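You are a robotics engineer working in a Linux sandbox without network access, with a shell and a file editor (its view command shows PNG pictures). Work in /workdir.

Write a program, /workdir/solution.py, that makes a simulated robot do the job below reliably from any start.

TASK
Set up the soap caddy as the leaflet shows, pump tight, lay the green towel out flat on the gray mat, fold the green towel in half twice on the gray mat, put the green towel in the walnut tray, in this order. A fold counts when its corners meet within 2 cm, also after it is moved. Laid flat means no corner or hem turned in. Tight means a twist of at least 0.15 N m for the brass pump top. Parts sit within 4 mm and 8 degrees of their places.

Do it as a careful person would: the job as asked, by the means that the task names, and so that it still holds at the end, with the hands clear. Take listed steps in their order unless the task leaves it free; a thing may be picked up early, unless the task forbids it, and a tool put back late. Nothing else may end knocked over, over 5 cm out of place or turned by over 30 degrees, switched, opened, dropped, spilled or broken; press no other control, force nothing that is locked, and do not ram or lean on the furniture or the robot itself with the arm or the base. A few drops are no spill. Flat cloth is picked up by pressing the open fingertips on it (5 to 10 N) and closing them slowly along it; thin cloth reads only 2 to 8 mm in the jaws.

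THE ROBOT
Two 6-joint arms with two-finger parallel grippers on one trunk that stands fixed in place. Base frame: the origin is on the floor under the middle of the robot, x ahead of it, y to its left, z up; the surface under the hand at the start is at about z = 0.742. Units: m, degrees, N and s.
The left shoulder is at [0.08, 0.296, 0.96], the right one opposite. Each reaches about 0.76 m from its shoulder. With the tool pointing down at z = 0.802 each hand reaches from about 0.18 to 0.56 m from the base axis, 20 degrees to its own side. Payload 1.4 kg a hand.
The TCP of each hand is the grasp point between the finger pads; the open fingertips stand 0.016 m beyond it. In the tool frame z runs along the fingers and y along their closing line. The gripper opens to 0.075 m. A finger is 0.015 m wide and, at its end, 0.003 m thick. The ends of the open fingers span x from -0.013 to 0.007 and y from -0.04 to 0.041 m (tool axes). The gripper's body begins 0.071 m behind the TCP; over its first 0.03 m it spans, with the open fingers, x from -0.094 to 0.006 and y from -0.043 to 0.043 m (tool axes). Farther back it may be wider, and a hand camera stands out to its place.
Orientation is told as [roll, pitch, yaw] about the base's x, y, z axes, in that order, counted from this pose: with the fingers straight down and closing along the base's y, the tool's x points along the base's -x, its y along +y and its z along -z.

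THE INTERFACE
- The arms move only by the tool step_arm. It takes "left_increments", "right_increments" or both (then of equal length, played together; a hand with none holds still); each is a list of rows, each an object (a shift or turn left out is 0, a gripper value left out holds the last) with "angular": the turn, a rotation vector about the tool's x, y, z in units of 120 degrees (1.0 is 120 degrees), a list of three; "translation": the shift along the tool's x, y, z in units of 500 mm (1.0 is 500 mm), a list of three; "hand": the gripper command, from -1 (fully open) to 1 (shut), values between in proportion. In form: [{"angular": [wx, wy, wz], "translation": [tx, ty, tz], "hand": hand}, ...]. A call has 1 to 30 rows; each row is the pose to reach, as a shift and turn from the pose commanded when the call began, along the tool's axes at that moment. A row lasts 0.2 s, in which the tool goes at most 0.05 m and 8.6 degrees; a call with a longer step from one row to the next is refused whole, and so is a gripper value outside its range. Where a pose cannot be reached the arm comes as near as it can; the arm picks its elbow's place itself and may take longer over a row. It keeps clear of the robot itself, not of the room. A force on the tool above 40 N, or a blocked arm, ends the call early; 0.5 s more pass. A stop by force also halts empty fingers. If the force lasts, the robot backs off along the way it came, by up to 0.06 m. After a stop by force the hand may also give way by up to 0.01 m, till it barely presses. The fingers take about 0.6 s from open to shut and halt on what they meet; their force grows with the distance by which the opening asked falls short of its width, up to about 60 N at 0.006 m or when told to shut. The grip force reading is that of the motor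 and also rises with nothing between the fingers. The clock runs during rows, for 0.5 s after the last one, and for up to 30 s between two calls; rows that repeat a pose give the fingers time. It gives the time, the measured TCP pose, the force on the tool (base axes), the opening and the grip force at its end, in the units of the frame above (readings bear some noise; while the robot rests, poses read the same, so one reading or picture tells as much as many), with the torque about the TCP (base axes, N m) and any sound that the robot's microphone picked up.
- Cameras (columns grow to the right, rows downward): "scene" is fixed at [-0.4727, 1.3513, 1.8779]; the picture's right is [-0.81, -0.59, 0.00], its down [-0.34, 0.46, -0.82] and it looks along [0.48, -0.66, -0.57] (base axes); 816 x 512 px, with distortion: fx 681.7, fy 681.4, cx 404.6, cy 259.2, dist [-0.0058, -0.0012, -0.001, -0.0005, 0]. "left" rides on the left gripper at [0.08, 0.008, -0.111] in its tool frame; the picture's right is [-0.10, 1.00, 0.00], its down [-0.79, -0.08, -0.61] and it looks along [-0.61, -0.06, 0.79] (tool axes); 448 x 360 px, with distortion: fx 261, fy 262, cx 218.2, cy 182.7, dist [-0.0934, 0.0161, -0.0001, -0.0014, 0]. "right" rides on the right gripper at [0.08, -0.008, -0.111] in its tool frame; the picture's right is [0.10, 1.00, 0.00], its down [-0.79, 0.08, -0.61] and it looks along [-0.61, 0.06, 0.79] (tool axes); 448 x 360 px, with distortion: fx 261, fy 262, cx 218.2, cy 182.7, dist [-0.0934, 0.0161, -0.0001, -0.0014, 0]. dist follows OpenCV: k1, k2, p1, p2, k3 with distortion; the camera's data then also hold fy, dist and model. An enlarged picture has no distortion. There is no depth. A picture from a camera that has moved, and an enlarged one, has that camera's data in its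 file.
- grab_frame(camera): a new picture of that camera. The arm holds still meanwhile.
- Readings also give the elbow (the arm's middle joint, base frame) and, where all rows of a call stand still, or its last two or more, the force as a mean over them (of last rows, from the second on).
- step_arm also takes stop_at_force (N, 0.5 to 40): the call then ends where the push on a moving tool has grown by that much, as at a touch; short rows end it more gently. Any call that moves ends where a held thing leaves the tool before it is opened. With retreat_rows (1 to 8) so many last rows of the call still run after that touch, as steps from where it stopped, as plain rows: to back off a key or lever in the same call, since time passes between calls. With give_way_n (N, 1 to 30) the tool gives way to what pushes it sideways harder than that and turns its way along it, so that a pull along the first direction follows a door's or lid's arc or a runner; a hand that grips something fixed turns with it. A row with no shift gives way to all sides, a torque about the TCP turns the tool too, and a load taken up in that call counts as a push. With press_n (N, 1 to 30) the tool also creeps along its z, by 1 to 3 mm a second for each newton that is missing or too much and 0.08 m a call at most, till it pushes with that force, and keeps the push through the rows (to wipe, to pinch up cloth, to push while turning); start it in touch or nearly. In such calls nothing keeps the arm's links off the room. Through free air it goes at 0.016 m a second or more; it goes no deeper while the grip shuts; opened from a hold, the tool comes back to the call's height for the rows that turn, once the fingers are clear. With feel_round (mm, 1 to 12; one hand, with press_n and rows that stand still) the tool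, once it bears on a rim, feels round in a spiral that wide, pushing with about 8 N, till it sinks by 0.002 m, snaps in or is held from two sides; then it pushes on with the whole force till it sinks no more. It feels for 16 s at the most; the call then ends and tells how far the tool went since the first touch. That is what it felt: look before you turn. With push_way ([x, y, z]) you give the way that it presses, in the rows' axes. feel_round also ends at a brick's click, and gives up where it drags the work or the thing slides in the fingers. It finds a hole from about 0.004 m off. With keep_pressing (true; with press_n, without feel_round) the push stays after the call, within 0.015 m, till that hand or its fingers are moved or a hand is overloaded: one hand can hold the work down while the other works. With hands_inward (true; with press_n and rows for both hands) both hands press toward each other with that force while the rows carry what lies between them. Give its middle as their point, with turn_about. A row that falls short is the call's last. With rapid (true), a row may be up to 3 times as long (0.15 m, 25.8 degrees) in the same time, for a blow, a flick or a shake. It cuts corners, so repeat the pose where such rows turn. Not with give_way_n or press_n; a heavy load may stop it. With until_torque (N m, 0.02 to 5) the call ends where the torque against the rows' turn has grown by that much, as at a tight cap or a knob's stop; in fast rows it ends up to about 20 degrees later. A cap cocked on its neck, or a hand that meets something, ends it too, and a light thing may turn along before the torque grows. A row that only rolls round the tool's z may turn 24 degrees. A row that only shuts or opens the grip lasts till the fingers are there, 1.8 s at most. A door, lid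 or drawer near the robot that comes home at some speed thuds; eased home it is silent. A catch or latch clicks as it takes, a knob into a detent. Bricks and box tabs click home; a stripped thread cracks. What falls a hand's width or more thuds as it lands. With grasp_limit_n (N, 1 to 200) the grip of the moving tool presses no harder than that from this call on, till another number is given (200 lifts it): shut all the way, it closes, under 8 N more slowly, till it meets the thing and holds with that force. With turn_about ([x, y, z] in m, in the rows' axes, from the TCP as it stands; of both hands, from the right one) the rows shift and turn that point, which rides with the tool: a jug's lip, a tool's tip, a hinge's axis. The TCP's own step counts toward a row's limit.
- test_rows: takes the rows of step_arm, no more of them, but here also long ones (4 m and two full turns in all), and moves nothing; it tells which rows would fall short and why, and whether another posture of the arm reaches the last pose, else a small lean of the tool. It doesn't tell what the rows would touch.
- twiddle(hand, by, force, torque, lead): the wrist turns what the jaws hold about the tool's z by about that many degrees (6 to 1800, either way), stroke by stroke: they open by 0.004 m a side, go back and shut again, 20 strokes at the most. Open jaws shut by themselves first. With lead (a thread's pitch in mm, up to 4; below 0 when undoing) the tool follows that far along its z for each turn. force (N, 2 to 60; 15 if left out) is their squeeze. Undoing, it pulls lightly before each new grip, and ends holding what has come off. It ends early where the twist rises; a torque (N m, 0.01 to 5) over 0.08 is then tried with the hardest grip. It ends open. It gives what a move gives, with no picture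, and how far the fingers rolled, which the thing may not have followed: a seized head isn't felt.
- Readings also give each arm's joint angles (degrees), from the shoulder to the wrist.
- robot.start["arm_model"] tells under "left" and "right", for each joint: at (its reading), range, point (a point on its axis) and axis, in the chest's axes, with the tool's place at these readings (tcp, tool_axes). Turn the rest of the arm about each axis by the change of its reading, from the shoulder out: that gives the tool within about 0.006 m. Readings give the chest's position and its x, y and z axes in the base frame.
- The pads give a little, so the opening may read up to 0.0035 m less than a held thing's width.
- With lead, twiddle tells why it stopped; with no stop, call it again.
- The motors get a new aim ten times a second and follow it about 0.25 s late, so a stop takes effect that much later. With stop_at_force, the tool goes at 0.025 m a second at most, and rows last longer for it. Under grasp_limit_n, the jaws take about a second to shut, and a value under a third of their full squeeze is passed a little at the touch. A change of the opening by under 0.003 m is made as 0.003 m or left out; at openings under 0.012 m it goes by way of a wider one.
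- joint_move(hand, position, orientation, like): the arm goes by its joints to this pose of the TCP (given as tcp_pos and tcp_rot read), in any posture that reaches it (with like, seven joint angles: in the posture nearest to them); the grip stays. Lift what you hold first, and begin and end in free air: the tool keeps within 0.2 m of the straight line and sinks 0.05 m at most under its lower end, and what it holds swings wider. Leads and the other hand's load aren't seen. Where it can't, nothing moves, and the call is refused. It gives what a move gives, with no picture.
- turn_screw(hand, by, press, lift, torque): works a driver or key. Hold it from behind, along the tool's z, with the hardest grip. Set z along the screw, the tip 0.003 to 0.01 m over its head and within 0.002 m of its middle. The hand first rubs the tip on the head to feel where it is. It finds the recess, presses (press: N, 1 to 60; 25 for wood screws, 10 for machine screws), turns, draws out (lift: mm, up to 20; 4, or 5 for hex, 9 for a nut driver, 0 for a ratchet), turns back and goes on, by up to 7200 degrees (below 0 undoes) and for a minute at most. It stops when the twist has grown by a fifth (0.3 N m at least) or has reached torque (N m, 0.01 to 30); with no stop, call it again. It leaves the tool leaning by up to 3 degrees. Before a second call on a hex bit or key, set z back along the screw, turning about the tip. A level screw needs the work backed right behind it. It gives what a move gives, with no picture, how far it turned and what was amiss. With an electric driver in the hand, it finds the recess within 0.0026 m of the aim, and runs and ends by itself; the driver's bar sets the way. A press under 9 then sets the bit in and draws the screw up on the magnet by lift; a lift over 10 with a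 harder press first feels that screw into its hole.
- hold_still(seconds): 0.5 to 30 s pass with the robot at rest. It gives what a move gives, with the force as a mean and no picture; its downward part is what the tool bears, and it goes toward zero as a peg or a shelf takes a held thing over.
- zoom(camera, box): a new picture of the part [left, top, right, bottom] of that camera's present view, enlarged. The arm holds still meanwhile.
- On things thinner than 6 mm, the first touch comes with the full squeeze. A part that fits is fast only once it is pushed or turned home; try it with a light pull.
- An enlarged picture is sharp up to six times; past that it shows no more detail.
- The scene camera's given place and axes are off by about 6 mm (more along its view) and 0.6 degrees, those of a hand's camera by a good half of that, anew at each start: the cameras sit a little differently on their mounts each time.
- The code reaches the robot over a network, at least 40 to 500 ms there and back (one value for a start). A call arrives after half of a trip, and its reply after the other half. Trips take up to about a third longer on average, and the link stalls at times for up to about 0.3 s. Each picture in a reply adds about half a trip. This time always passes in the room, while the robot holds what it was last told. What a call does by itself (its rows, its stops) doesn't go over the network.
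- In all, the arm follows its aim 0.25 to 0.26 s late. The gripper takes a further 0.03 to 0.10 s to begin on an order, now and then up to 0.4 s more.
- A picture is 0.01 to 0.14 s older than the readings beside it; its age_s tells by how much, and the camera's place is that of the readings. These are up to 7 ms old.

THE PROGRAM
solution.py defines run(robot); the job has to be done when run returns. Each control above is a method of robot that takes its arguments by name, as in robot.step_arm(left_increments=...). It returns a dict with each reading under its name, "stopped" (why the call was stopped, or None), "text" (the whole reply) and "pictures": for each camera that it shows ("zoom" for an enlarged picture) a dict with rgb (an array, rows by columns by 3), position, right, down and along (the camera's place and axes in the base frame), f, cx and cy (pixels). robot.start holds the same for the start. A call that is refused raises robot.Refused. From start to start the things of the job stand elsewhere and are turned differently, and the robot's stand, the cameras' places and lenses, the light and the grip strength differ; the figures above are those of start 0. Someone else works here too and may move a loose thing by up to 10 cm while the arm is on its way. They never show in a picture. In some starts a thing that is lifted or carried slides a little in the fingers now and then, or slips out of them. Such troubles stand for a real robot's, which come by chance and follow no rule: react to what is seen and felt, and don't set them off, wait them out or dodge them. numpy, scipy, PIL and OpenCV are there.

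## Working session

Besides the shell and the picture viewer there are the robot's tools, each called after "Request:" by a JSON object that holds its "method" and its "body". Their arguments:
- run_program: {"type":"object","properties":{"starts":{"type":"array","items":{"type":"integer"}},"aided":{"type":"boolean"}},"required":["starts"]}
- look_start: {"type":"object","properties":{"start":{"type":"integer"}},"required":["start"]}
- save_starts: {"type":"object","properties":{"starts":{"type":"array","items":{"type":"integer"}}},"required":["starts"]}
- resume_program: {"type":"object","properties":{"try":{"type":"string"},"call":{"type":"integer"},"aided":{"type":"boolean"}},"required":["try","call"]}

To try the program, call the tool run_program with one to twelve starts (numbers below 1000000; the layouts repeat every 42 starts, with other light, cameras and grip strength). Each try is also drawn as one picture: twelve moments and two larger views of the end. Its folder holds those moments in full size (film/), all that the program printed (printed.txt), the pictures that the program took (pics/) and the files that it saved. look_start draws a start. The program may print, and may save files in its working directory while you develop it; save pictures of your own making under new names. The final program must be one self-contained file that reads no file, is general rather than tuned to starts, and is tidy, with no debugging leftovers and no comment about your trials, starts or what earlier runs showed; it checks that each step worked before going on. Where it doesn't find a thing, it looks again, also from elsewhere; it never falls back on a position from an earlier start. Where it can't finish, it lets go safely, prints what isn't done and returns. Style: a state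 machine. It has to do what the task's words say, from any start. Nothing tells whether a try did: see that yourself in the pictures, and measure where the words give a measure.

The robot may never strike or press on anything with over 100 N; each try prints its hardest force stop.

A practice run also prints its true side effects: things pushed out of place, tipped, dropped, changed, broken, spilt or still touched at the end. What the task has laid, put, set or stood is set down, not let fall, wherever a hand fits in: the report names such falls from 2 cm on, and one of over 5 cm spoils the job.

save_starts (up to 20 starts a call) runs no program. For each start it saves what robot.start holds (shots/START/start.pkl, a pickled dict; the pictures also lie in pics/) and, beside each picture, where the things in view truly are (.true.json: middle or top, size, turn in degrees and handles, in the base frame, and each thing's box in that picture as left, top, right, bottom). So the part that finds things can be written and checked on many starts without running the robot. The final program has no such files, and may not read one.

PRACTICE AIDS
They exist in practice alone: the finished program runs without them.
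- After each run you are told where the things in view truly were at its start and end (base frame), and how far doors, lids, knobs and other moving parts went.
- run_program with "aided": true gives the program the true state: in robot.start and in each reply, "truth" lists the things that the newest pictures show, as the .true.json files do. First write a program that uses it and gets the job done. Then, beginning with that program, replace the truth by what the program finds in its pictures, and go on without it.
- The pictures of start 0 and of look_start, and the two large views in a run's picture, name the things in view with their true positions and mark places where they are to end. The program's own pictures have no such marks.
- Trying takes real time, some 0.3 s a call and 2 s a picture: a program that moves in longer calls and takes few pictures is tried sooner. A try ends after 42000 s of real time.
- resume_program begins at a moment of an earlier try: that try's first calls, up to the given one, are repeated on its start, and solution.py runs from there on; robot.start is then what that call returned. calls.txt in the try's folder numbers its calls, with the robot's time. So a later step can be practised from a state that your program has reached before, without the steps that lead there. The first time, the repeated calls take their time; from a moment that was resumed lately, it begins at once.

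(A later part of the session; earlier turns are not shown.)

View /workdir/dev/a.png

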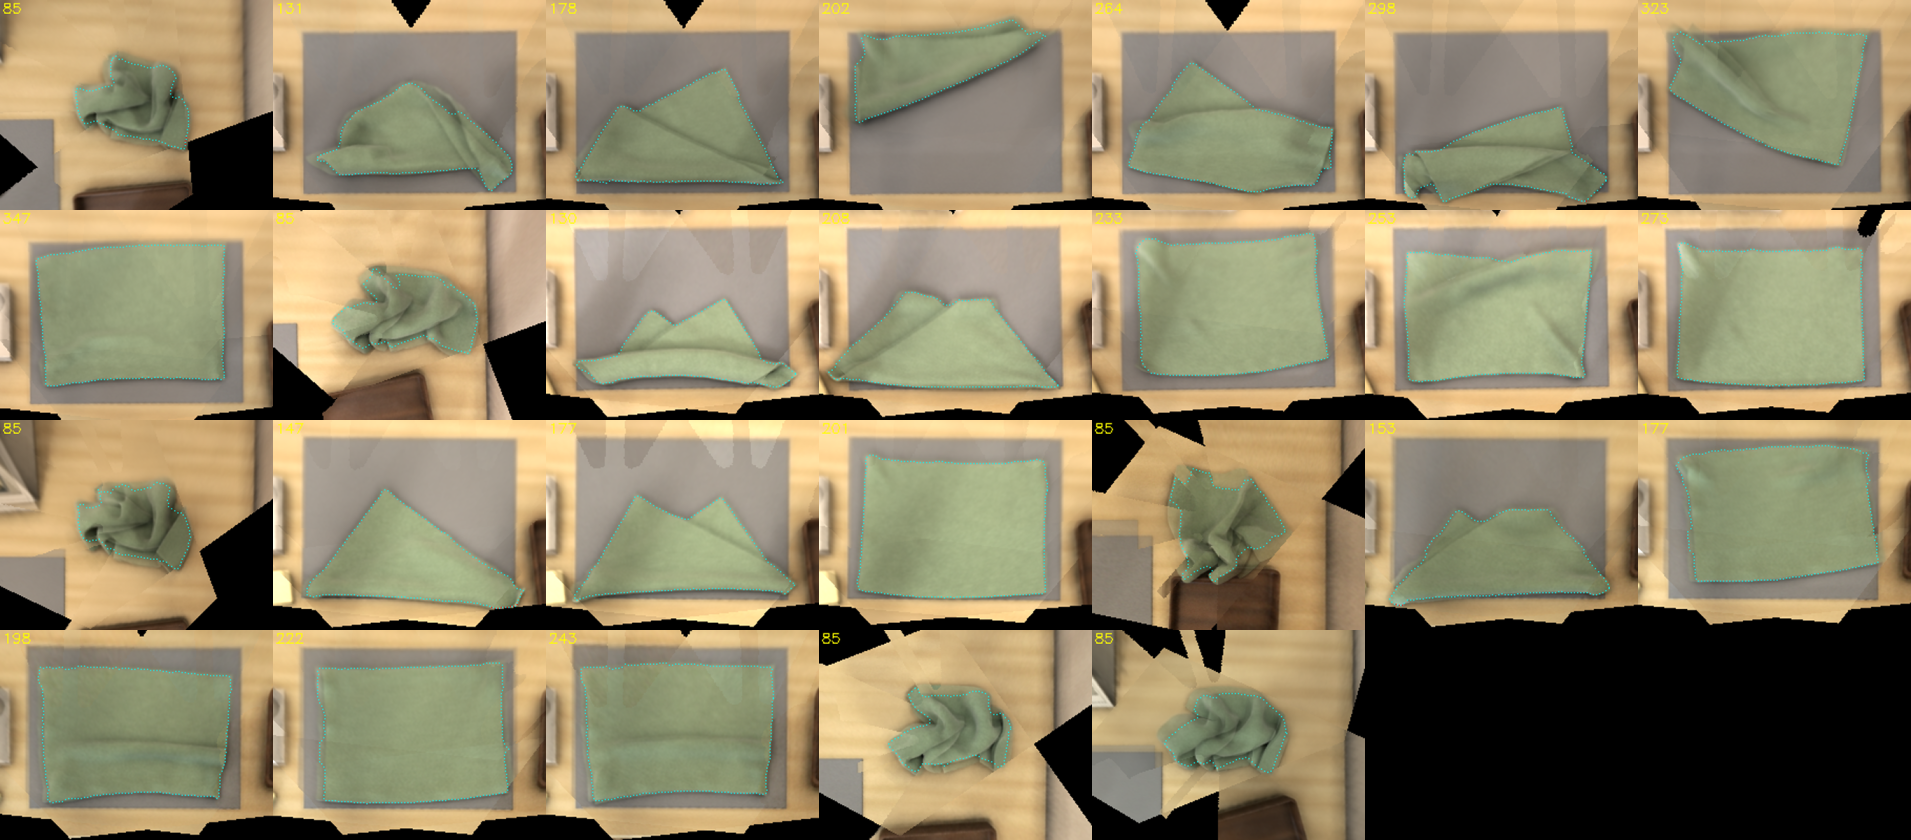

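```bash
cd /workdir && ls && ls dev dev/src 2>/dev/null; wc -l dev/src/* src/* 2>/dev/null
```

```text
__pycache__
dev
pics
runs
shots
solution.py
start0
dev:
a.png
b.png
build.py
cal1.py
cal2.py
cal3.py
cal_006_start0.pkl
col.py
dry.py
ed.py
fit_008_start1.pkl
fit_008_start3.pkl
fits.py
fric.py
g10.png
g11.png
g12.png
g13.png
g30.png
g31.png
g32.png
g33.png
geo.py
holds.pkl
lg.py
lib0.py
mk.sh
mont.py
o1.py
o2.py
o3.py
o4.py
o5.py
o6.py
o7.py
o8.py
pl.py
pv.py
rec.py
rect.py
replay.py
sheet.py
sheet0.png
sheet12.png
sheet18.png
sheet6.png
sol.py
sol_024.py
src
stops.py
t_a.py
t_b.py
t_c.py
t_job.py
t_parts.py
t_sweep.py
t_towel.py
table.py
tc.py
tv1.py
tv2.py
tv3.py
v.sh
x.py
x2.py
zq.py
zs.py

dev/src:
10_geometry.py
20_things.py
30_vision.py
40_motion.py
50_scout.py
60_parts.py
70_cloth.py
80_towel.py
90_job.py
   230 dev/src/10_geometry.py
   239 dev/src/20_things.py
   475 dev/src/30_vision.py
   292 dev/src/40_motion.py
   201 dev/src/50_scout.py
   348 dev/src/60_parts.py
   247 dev/src/70_cloth.py
   217 dev/src/80_towel.py
   132 dev/src/90_job.py
  2381 total
```

```bash
cd /workdir/dev && cat src/10_geometry.py src/20_things.py
```

```text
"""Sets up the soap caddy, then spreads the towel, folds it twice and lays it in the tray.

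The job is a state machine (class Job, at the end). Above it stand its means: the arms'
kinematics, models of the things, edge fitting in the hand cameras' pictures (which also
calibrates the arms), motion with collision checks, and the handling of parts and of cloth.
Lengths are in m, angles in radians; poses are 4 x 4 matrices in the base frame.
"""
import copy
import itertools
from collections import Counter
from types import SimpleNamespace

import cv2
import numpy as np
from scipy.sparse.csgraph import dijkstra
from scipy.spatial.distance import cdist
from scipy.spatial.transform import Rotation

DEG = np.pi / 180
TABLE = 0.740
MAT_TOP = 0.742
OPEN = 0.075
FINGERTIP = 0.016
UP = np.array([0.0, 0.0, 1.0])


class Setback(Exception):
    """A step did not work out and may be tried again."""


# ---------------------------------------------------------------- poses

def turn(axis, angle):
    """Turn about the x, y or z axis; an array of angles gives an array of poses."""
    i, j = {'x': (1, 2), 'y': (2, 0), 'z': (0, 1)}[axis]
    out = np.zeros(np.shape(angle) + (4, 4)) + np.eye(4)
    out[..., i, i] = out[..., j, j] = np.cos(angle)
    out[..., j, i] = np.sin(angle)
    out[..., i, j] = -np.sin(angle)
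    return out


def shift(offset):
    out = np.zeros(np.shape(offset)[:-1] + (4, 4)) + np.eye(4)
    out[..., :3, 3] = offset
    return out


def spin(vector):
    out = np.eye(4)
    out[:3, :3] = Rotation.from_rotvec(vector).as_matrix()
    return out


def raised(pose, height):
    return shift(np.multiply.outer(height, UP)) @ pose


def inverse(pose):
    return np.linalg.inv(pose)


def apply(pose, points):
    """Points (n x 3) carried by one pose or by each of an array of poses."""
    points = np.asarray(points, float)
    if points.ndim == 1:
        return pose[..., :3, :3] @ points + pose[..., :3, 3]
    return points @ np.swapaxes(pose[..., :3, :3], -1, -2) + pose[..., None, :3, 3]


def norm(vectors):
    return np.linalg.norm(vectors, axis=-1)


def unit(vectors):
    return vectors / np.maximum(norm(vectors), 1e-12)[..., None]


def bearing(vector):
    return np.arctan2(vector[..., 1], vector[..., 0])


def heading(angle):
    return np.stack([np.cos(angle), np.sin(angle), np.zeros(np.shape(angle))], -1)


def wrap(angle, period=2 * np.pi):
    return (angle + period / 2) % period - period / 2


def between(first, second):
    """Shift and rotation vector, in base axes, from one pose to another."""
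    return second[:3, 3] - first[:3, 3], Rotation.from_matrix(second[:3, :3] @ first[:3, :3].T).as_rotvec()


def nudged(pose, offset, vector):
    """The pose shifted, and turned about its own origin, in base axes."""
    return shift(pose[:3, 3] + offset) @ spin(vector) @ shift(-pose[:3, 3]) @ pose


def line(first, second, step=0.015, twist=6 * DEG):
    """Evenly spaced poses after the first one up to the second."""
    offset, vector = between(first, second)
    count = max(1, int(np.ceil(max(norm(offset) / step, norm(vector) / twist))))
    return np.array([nudged(first, offset * k / count, vector * k / count) for k in range(1, count + 1)])


def hand_pose(position, yaw=0.0, tilt=0.0, lean=0.0):
    """Fingers down, camera facing yaw; tilt swings the fingers that way, lean swings them sideways."""
    return shift(position) @ turn('z', yaw) @ turn('y', np.pi - np.asarray(tilt)) @ turn('x', lean)


def grid(*axes):
    """All combinations of the given values, as one flat array for each axis."""
    return [axis.ravel() for axis in np.meshgrid(*axes, indexing='ij')]


# ---------------------------------------------------------------- kinematics

ARM_BASE = {'left': np.array([0.06, 0.3, 0.96]), 'right': np.array([0.06, -0.3, 0.96])}
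LINKS = [('z', (0, 0, 0)), ('y', (0.02, 0, 0)), ('y', (0, 0, 0.264)), ('y', (-0.06, 0, 0.245)),
         ('x', (0, 0, 0.074)), ('z', (0, 0, 0))]
WRIST_TO_TCP = np.array([0.044, 0.0, 0.1663])
JOINT_LOW = np.array([-140, -60, 32, -87, -87, -117]) * DEG
JOINT_HIGH = np.array([140, 115, 150, 87, 87, 117]) * DEG
JOINT_RESERVE = np.array([5, 2, 12, 1.5, 1.5, 1.5]) * DEG
LINK_MASSES = [(1, 1.4, (0, 0, 0.13)), (2, 1.0, (-0.03, 0, 0.12)), (3, 0.5, (0, 0, 0.04)),
               (4, 0.4, (0, 0, 0)), (5, 0.7, (0.005, 0, 0.07))]


def link_frames(side, joints):
    frame, frames = shift(ARM_BASE[side]), []
    for k, (axis, offset) in enumerate(LINKS):
        frame = frame @ shift(offset) @ turn(axis, joints[..., k])
        frames.append(frame)
    return frames


def forward(side, joints):
    return link_frames(side, joints)[-1] @ shift(WRIST_TO_TCP)


def joint_axes(frames):
    """A point on each joint's axis, and its direction."""
    points = np.stack([frame[..., :3, 3] for frame in frames], -2)
    axes = np.stack([frame[..., :3, 'xyz'.index(link[0])] for frame, link in zip(frames, LINKS)], -2)
    return points, axes


def backward(side, pose):
    """Joint angles for a pose or an array of poses; out of reach, the elbow is past its limit."""
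    wrist = apply(pose, -WRIST_TO_TCP) - ARM_BASE[side]
    swing = bearing(wrist)
    rest = turn('z', -swing) @ pose
    pitch = np.arctan2(rest[..., 0, 2], rest[..., 2, 2]) % (2 * np.pi)
    out = norm(wrist[..., :2]) - 0.02 - 0.074 * np.sin(pitch)
    high = wrist[..., 2] - 0.074 * np.cos(pitch)
    upper, lower = 0.264, np.hypot(0.06, 0.245)
    bend = np.arccos(np.clip((out ** 2 + high ** 2 - upper ** 2 - lower ** 2) / (2 * upper * lower), -1, 1))
    shoulder = np.arctan2(out, high) - np.arctan2(lower * np.sin(bend), upper + lower * np.cos(bend))
    elbow = bend + np.arctan2(0.06, 0.245)
    return np.stack([swing, shoulder, elbow, pitch - shoulder - elbow,
                     -np.arcsin(np.clip(rest[..., 1, 2], -1, 1)),
                     np.arctan2(rest[..., 1, 0], rest[..., 1, 1])], -1)


def leeway(joints, reserve=0.0):
    """How far the joints are from their nearest limit."""
    return (np.minimum(joints - JOINT_LOW, JOINT_HIGH - joints) + reserve).min(-1)


def gravity_load(side, joints):
    """Torque of the arm's own weight on joints 2 to 5, in units of its usual size."""
    frames = link_frames(side, joints)
    points, axes = joint_axes(frames)
    torque = np.zeros(np.shape(joints))
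    for link, mass, centre in LINK_MASSES:
        lever = apply(frames[link], centre)[..., None, :] - points
        torque[..., :link + 1] += (np.cross(lever, -9.81 * mass * UP) * axes).sum(-1)[..., :link + 1]
    return torque[..., 1:5] / [6, 3, 0.5, 0.3]


class Rig:
    """How an arm and its camera truly stand, as against the motors' readings.

    The values are 6 joint offsets, 4 sags under load, 3 backlashes, 6 errors of the camera's mount
    and 8 of length (the base's place, the two long links, the tool's place).
    """
    SPREAD = np.array([0.01] * 3 + [0.05] * 3 + [0.006] * 4 + [0.002] * 3 + [0.003] * 3 + [0.006] * 3
                      + [0.015] * 3 + [0.002] * 2 + [0.004] * 3)

    def __init__(self, side, stated_mount):
        self.side = side
        self.stated_mount = stated_mount
        self.values = np.zeros(len(self.SPREAD))

    def basis(self, joints, play):
        out = np.zeros(np.shape(joints) + (13,))
        out[..., range(6), range(6)] = 1
        out[..., range(1, 5), range(6, 10)] = gravity_load(self.side, joints)
        out[..., (0, 4, 5), range(10, 13)] = (play + 0 * joints)[..., (0, 4, 5)]
        return out

    def error(self, joints, play=0.0):
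        """True joint angles less the read ones; play tells which way each joint last went."""
        return self.basis(joints, play) @ self.values[:13]

    @staticmethod
    def stretch(frames):
        """The directions in which the errors of length move the tool."""
        hand = frames[5][..., :3, :3]
        return np.concatenate([np.eye(3) + 0 * hand, frames[1][..., :3, 2:3], frames[2][..., :3, 2:3], hand], -1)

    def tool(self, frames):
        return shift(self.stretch(frames) @ self.values[19:]) @ frames[-1] @ shift(WRIST_TO_TCP)

    def firmness(self):
        """Inverse covariance of the values: each is small, and so is their effect on the TCP's usual place."""
        place = ARM_BASE[self.side] + [0.33, 0, -0.12]
        joints = backward(self.side, hand_pose(place))
        frames = link_frames(self.side, joints)
        pivots, axes = joint_axes(frames)
        effect = np.hstack([np.cross(axes, place - pivots).T @ self.basis(joints, 0), np.zeros((3, 6)),
                            self.stretch(frames)])
        return np.diag(self.SPREAD ** -2) + effect.T @ effect / 0.004 ** 2

    def mount(self):
        return self.stated_mount @ shift(self.values[13:16]) @ spin(self.values[16:19])


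# ---------------------------------------------------------------- shapes

def ball(radius):
    lattice = np.array([p for p in itertools.product((-1, 0, 1), repeat=3) if any(p)], float)
    return unit(lattice) * radius


def block(size, rounding, foot=0.0):
    """Corner points of a box with rounded edges that stands on the height foot."""
    half = np.array(size) / 2 - rounding
    corners = np.array(list(itertools.product((-1, 1), repeat=3)))
    points = [corner * half + p for corner in corners for p in ball(rounding) if (p * corner >= 0).all()]
    return np.array(points) + [0, 0, foot + size[2] / 2]


def drum(radius, foot, top, bevel=0.0005):
    around = heading(np.arange(32) * np.pi / 16)
    levels = [(radius - bevel, foot), (radius, foot + bevel), (radius, top - bevel), (radius - bevel, top)]
    return np.vstack([around * r + UP * z for r, z in levels])


def rod(start, end, radius):
    return np.vstack([ball(radius) + start, ball(radius) + end])


def round_rim(centre, diameter, count=28):
    """Points and outward directions along the edge of a round hollow."""
    outward = heading(np.arange(count) * 2 * np.pi / count)
    return np.hstack([centre + outward * diameter / 2, outward])


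def square_rim(centre, size, count=10):
    along = np.linspace(-0.85, 0.85, count)[:, None]
    half = np.array([size[0], size[1], 0]) / 2
    sides = [(heading(a), heading(a + np.pi / 2)) for a in np.arange(4) * np.pi / 2]
    return np.vstack([np.hstack([centre + (out + along * side) * half, out + 0 * along]) for out, side in sides])


class Solid:
    """A box, or an upright cylinder, for collision and line-of-sight checks."""

    def __init__(self, pose, size, is_round=False):
        self.pose, self.half, self.is_round = pose, np.array(size) / 2, is_round

    def placed(self, pose):
        return Solid(pose @ self.pose, self.half * 2, self.is_round)

    def bounds(self):
        extent = np.abs(self.pose[:3, :3]) @ self.half
        return self.pose[:3, 3] - extent, self.pose[:3, 3] + extent

    def skin(self):
        """A few points all over its surface."""
        points = np.stack(grid(*[(-1.0, 0.0, 1.0)] * 3), -1)
        if self.is_round:
            points[:, :2] = unit(points[:, :2])
        return apply(self.pose, points * self.half)

    def distance(self, points):
        local = apply(inverse(self.pose), points)
        if self.is_round:
            beyond = np.stack([norm(local[..., :2]), np.abs(local[..., 2])], -1) - self.half[1:]
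        else:
            beyond = np.abs(local) - self.half
        return norm(np.maximum(beyond, 0)) + np.minimum(beyond.max(-1), 0)

    def hides(self, eye, points, margin=0.001):
        back = inverse(self.pose)
        start = apply(back, eye)
        way = apply(back, points) - start + 1e-12
        first, second = (-self.half - margin - start) / way, (self.half + margin - start) / way
        enter, leave = np.minimum(first, second).max(-1), np.maximum(first, second).min(-1)
        return (enter < leave) & (leave > 0) & (enter < 1 - 0.004 / norm(way))


class Balls:
    """A cluster of balls as an obstacle."""

    def __init__(self, centres, radii):
        self.centres, self.radii = centres, radii

    def bounds(self):
        return self.centres.min(0) - self.radii.max(), self.centres.max(0) + self.radii.max()

    def distance(self, points):
        return (cdist(points.reshape(-1, 3), self.centres) - self.radii).min(-1).reshape(points.shape[:-1])


def gap(centres, radii, obstacles, enough=0.032):
    """Least distance, up to enough, from each set of balls (... x n x 3) to the obstacles."""
    least = np.full(centres.shape[:-1], enough)
    radii = np.broadcast_to(radii, least.shape)
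    least, radii, points = least.ravel(), radii.ravel(), centres.reshape(-1, 3)
    low, high = points.T - radii - enough, points.T + radii + enough
    for obstacle in obstacles:
        first, last = obstacle.bounds()
        near = np.nonzero((low[2] < last[2]) & (high[2] > first[2]))[0]
        for k in (0, 1):
            near = near[(low[k, near] < last[k]) & (high[k, near] > first[k])]
        if len(near):
            least[near] = np.minimum(least[near], obstacle.distance(points[near]) - radii[near])
    return least.reshape(centres.shape[:-1]).min(-1)


def box_solid(size, foot=0.0, x=0.0):
    return Solid(shift([x, 0, foot + size[2] / 2]), size)


def drum_solid(radius, foot, top):
    return Solid(shift([0, 0, (foot + top) / 2]), (2 * radius, 2 * radius, top - foot), True)


class Thing:
    """A rigid thing: convex pieces and rims for the cameras, solids for the hands, and its pose.

    The colour is told against the table's wood (log red/green, log green/blue, log brightness),
    as lower and upper bounds. A part that is seated has a base, with which it moves.
    """

    def __init__(self, name, colour, pieces, solids, rims=()):
        self.name, self.colour, self.pieces, self.own_solids = name, np.array(colour), pieces, solids
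        self.rims = np.vstack(rims) if len(rims) else np.zeros((0, 6))
        self.points = np.vstack(pieces)
        self.middle = (self.points.min(0) + self.points.max(0)) / 2
        self.pose = None
        self.base, self.pose_on_base = None, None

    def centre(self):
        return apply(self.pose, self.middle)

    def foot(self):
        return apply(self.pose, self.points)[:, 2].min()

    def solids(self, pose=None):
        pose = self.pose if pose is None else pose
        return [] if pose is None else [solid.placed(pose) for solid in self.own_solids]

    def resting(self, attitude, floor=TABLE):
        """The pose in which it lies on the floor in that attitude, its middle over the origin."""
        middle = apply(attitude, self.middle)
        return shift([-middle[0], -middle[1], floor - apply(attitude, self.points)[:, 2].min()]) @ attitude


# ---------------------------------------------------------------- the things of the job

BLUE = [(-0.9, -0.9, -1.4), (-0.19, -0.31, 0.1)]
RED = [(0.3, -0.1, -1.2), (0.9, 0.45, 0.2)]
CREAM = [(-0.12, -0.02, -0.55), (-0.022, 0.14, 0.6)]
BRASS = [(0.03, 0.23, -1.3), (0.3, 1.2, 0.3)]
BEECH = [(0.05, 0.05, -0.9), (0.17, 0.25, 0.3)]
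WHITE = [(-0.18, -0.34, -0.15), (-0.04, -0.15, 0.8)]
GRAY = [(-0.2, -0.38, -0.6), (-0.06, -0.18, 0.05)]
WALNUT = [(0.06, -0.25, -1.9), (0.4, 0.1, -0.55)]
GREEN = [(-0.6, -0.27, -1.6), (-0.175, 0.15, 0.3)]

MAT_SIZE = (0.31, 0.41)
CADDY_HEIGHT = 0.022
BOTTLE_POCKET = np.array([0.0335, 0.034, CADDY_HEIGHT])
CANDLE_POCKET = np.array([0.0335, -0.0375, CADDY_HEIGHT])
DISH_POCKET = np.array([-0.032, 0.0, CADDY_HEIGHT])
BOTTLE_SHOULDER = 0.076
BOTTLE_HEIGHT = 0.090
THREAD_START = 0.086
THREAD_END = 0.079
THREAD_PITCH = 0.003
STAND_HEIGHT = 0.040
TUBE_LENGTH = 0.0365
LEAFLET_LEAN = 27 * DEG


def make_things():
    board = turn('y', LEAFLET_LEAN)
    things = [
        Thing('mat', GRAY, [block(MAT_SIZE + (0.002,), 0.0001)], []),
        Thing('caddy', WHITE, [block((0.136, 0.136, CADDY_HEIGHT), 0.002)],
              [box_solid((0.136, 0.136, CADDY_HEIGHT))],
              [square_rim(BOTTLE_POCKET, (0.051, 0.051)), round_rim(CANDLE_POCKET, 0.043),
               square_rim(DISH_POCKET, (0.0573, 0.0773))]),
        Thing('bottle', BLUE,
              [block((0.05, 0.05, BOTTLE_SHOULDER), 0.002), drum(0.010, BOTTLE_SHOULDER, BOTTLE_HEIGHT)],
              [box_solid((0.05, 0.05, BOTTLE_SHOULDER)), drum_solid(0.010, BOTTLE_SHOULDER, BOTTLE_HEIGHT)],
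              [round_rim(UP * BOTTLE_HEIGHT, 0.012, 16)]),
        Thing('candle', RED, [drum(0.021, 0, 0.05, 0.002)], [drum_solid(0.021, 0, 0.05)]),
        Thing('dish', BLUE, [block((0.056, 0.076, 0.018), 0.002)], [box_solid((0.056, 0.076, 0.018))],
              [square_rim(UP * 0.018, (0.043, 0.063))]),
        Thing('soap', CREAM, [block((0.04, 0.06, 0.022), 0.004)], [box_solid((0.04, 0.06, 0.022))]),
        Thing('stand', BEECH, [block((0.056, 0.056, STAND_HEIGHT), 0.002)],
              [box_solid((0.056, 0.056, STAND_HEIGHT))]),
        Thing('pump', BRASS,
              [drum(0.015, 0, 0.019), drum(0.0043, 0.019, 0.0345), drum(0.0093, 0.0345, 0.0453, 0.001),
               rod((0, 0, 0.0407), (0.03, 0, 0.0398), 0.0028), rod((0.03, 0, 0.0398), (0.032, 0, 0.0355), 0.0022),
               rod((0, 0, 0), (0, 0, 0.0026 - TUBE_LENGTH), 0.0026)],
              [drum_solid(0.015, 0, 0.019), drum_solid(0.009, 0.019, 0.045),
               box_solid((0.034, 0.006, 0.011), 0.033, 0.017), drum_solid(0.0025, -TUBE_LENGTH, 0)]),
        Thing('tray', WALNUT, [block((0.18, 0.23, 0.022), 0.004)], [box_solid((0.18, 0.23, 0.022))]),
        Thing('leaflet', WHITE, [apply(board, block((0.004, 0.42, 0.297), 0.0005))],
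              [Solid(board @ shift([0.08, 0, 0.15]), (0.166, 0.422, 0.3))]),
    ]
    return {thing.name: thing for thing in things}


# ---------------------------------------------------------------- the robot's own shape

FINGER_OUTLINE = [(0.006, -0.065), (0.006, FINGERTIP), (-0.008, FINGERTIP), (-0.049, -0.028),
                  (-0.075, -0.043), (-0.096, -0.048), (-0.096, -0.065)]


def finger_thickness(z):
    return np.interp(z, (-0.065, -0.055, -0.035, -0.01, FINGERTIP), (0.024, 0.024, 0.015, 0.008, 0.003))


def finger_skin():
    """Points on both faces of a finger whose pad lies at y = 0."""
    corners = np.array(FINGER_OUTLINE)
    flat = [a + (b - a) * t for a, b in zip(corners, corners[1:])
            for t in np.linspace(0, 1, int(norm(b - a) / 0.007) + 1, endpoint=False)]
    flat += [(x, z) for z in (0.003, -0.009, -0.021, -0.036, -0.055) for x in np.arange(-0.005, z - 0.016, -0.013)]
    x, z = np.array(flat).T
    return np.vstack([np.stack([x, 0 * x, z], -1), np.stack([x, finger_thickness(z), z], -1)])


FINGER_SKIN = finger_skin()
HAND_BALLS = np.array(
    [(x, y, -0.08, 0.014) for x in (-0.084, -0.064, -0.044, -0.024, -0.005) for y in (-0.032, -0.011, 0.011, 0.032)]
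    + [(-0.044, 0, z, 0.032) for z in (-0.11, -0.135, -0.16, -0.185)] + [(-0.08, 0, -0.105, 0.02)]
    + [(x, 0, -0.122, 0.012) for x in (0.0, 0.02, 0.04, 0.06)] + [(0.086, 0, -0.12, 0.023)])
ARM_BALLS = {1: [(0, 0, z, 0.045) for z in (0.07, 0.14, 0.2)],
             2: [(0, 0, 0, 0.055)] + [(-0.06, 0, z, 0.042) for z in (0.04, 0.09, 0.14, 0.19, 0.245)],
             3: [(0, 0, 0.035, 0.036), (-0.07, 0, 0.068, 0.046)]}
ROBOT_BODY = [Solid(shift([0.037, 0, 0.824]), (0.256, 0.91, 0.058)), Solid(shift([0, 0, 1.3]), (0.1, 0.1, 0.9), True),
              Solid(shift([0.06, 0.3, 0.92]), (0.12, 0.12, 0.16), True),
              Solid(shift([0.06, -0.3, 0.92]), (0.12, 0.12, 0.16), True)]


def finger_points(opening):
    one = FINGER_SKIN + [0, opening / 2, 0]
    return np.vstack([one, one * [1, -1, 1]])
```

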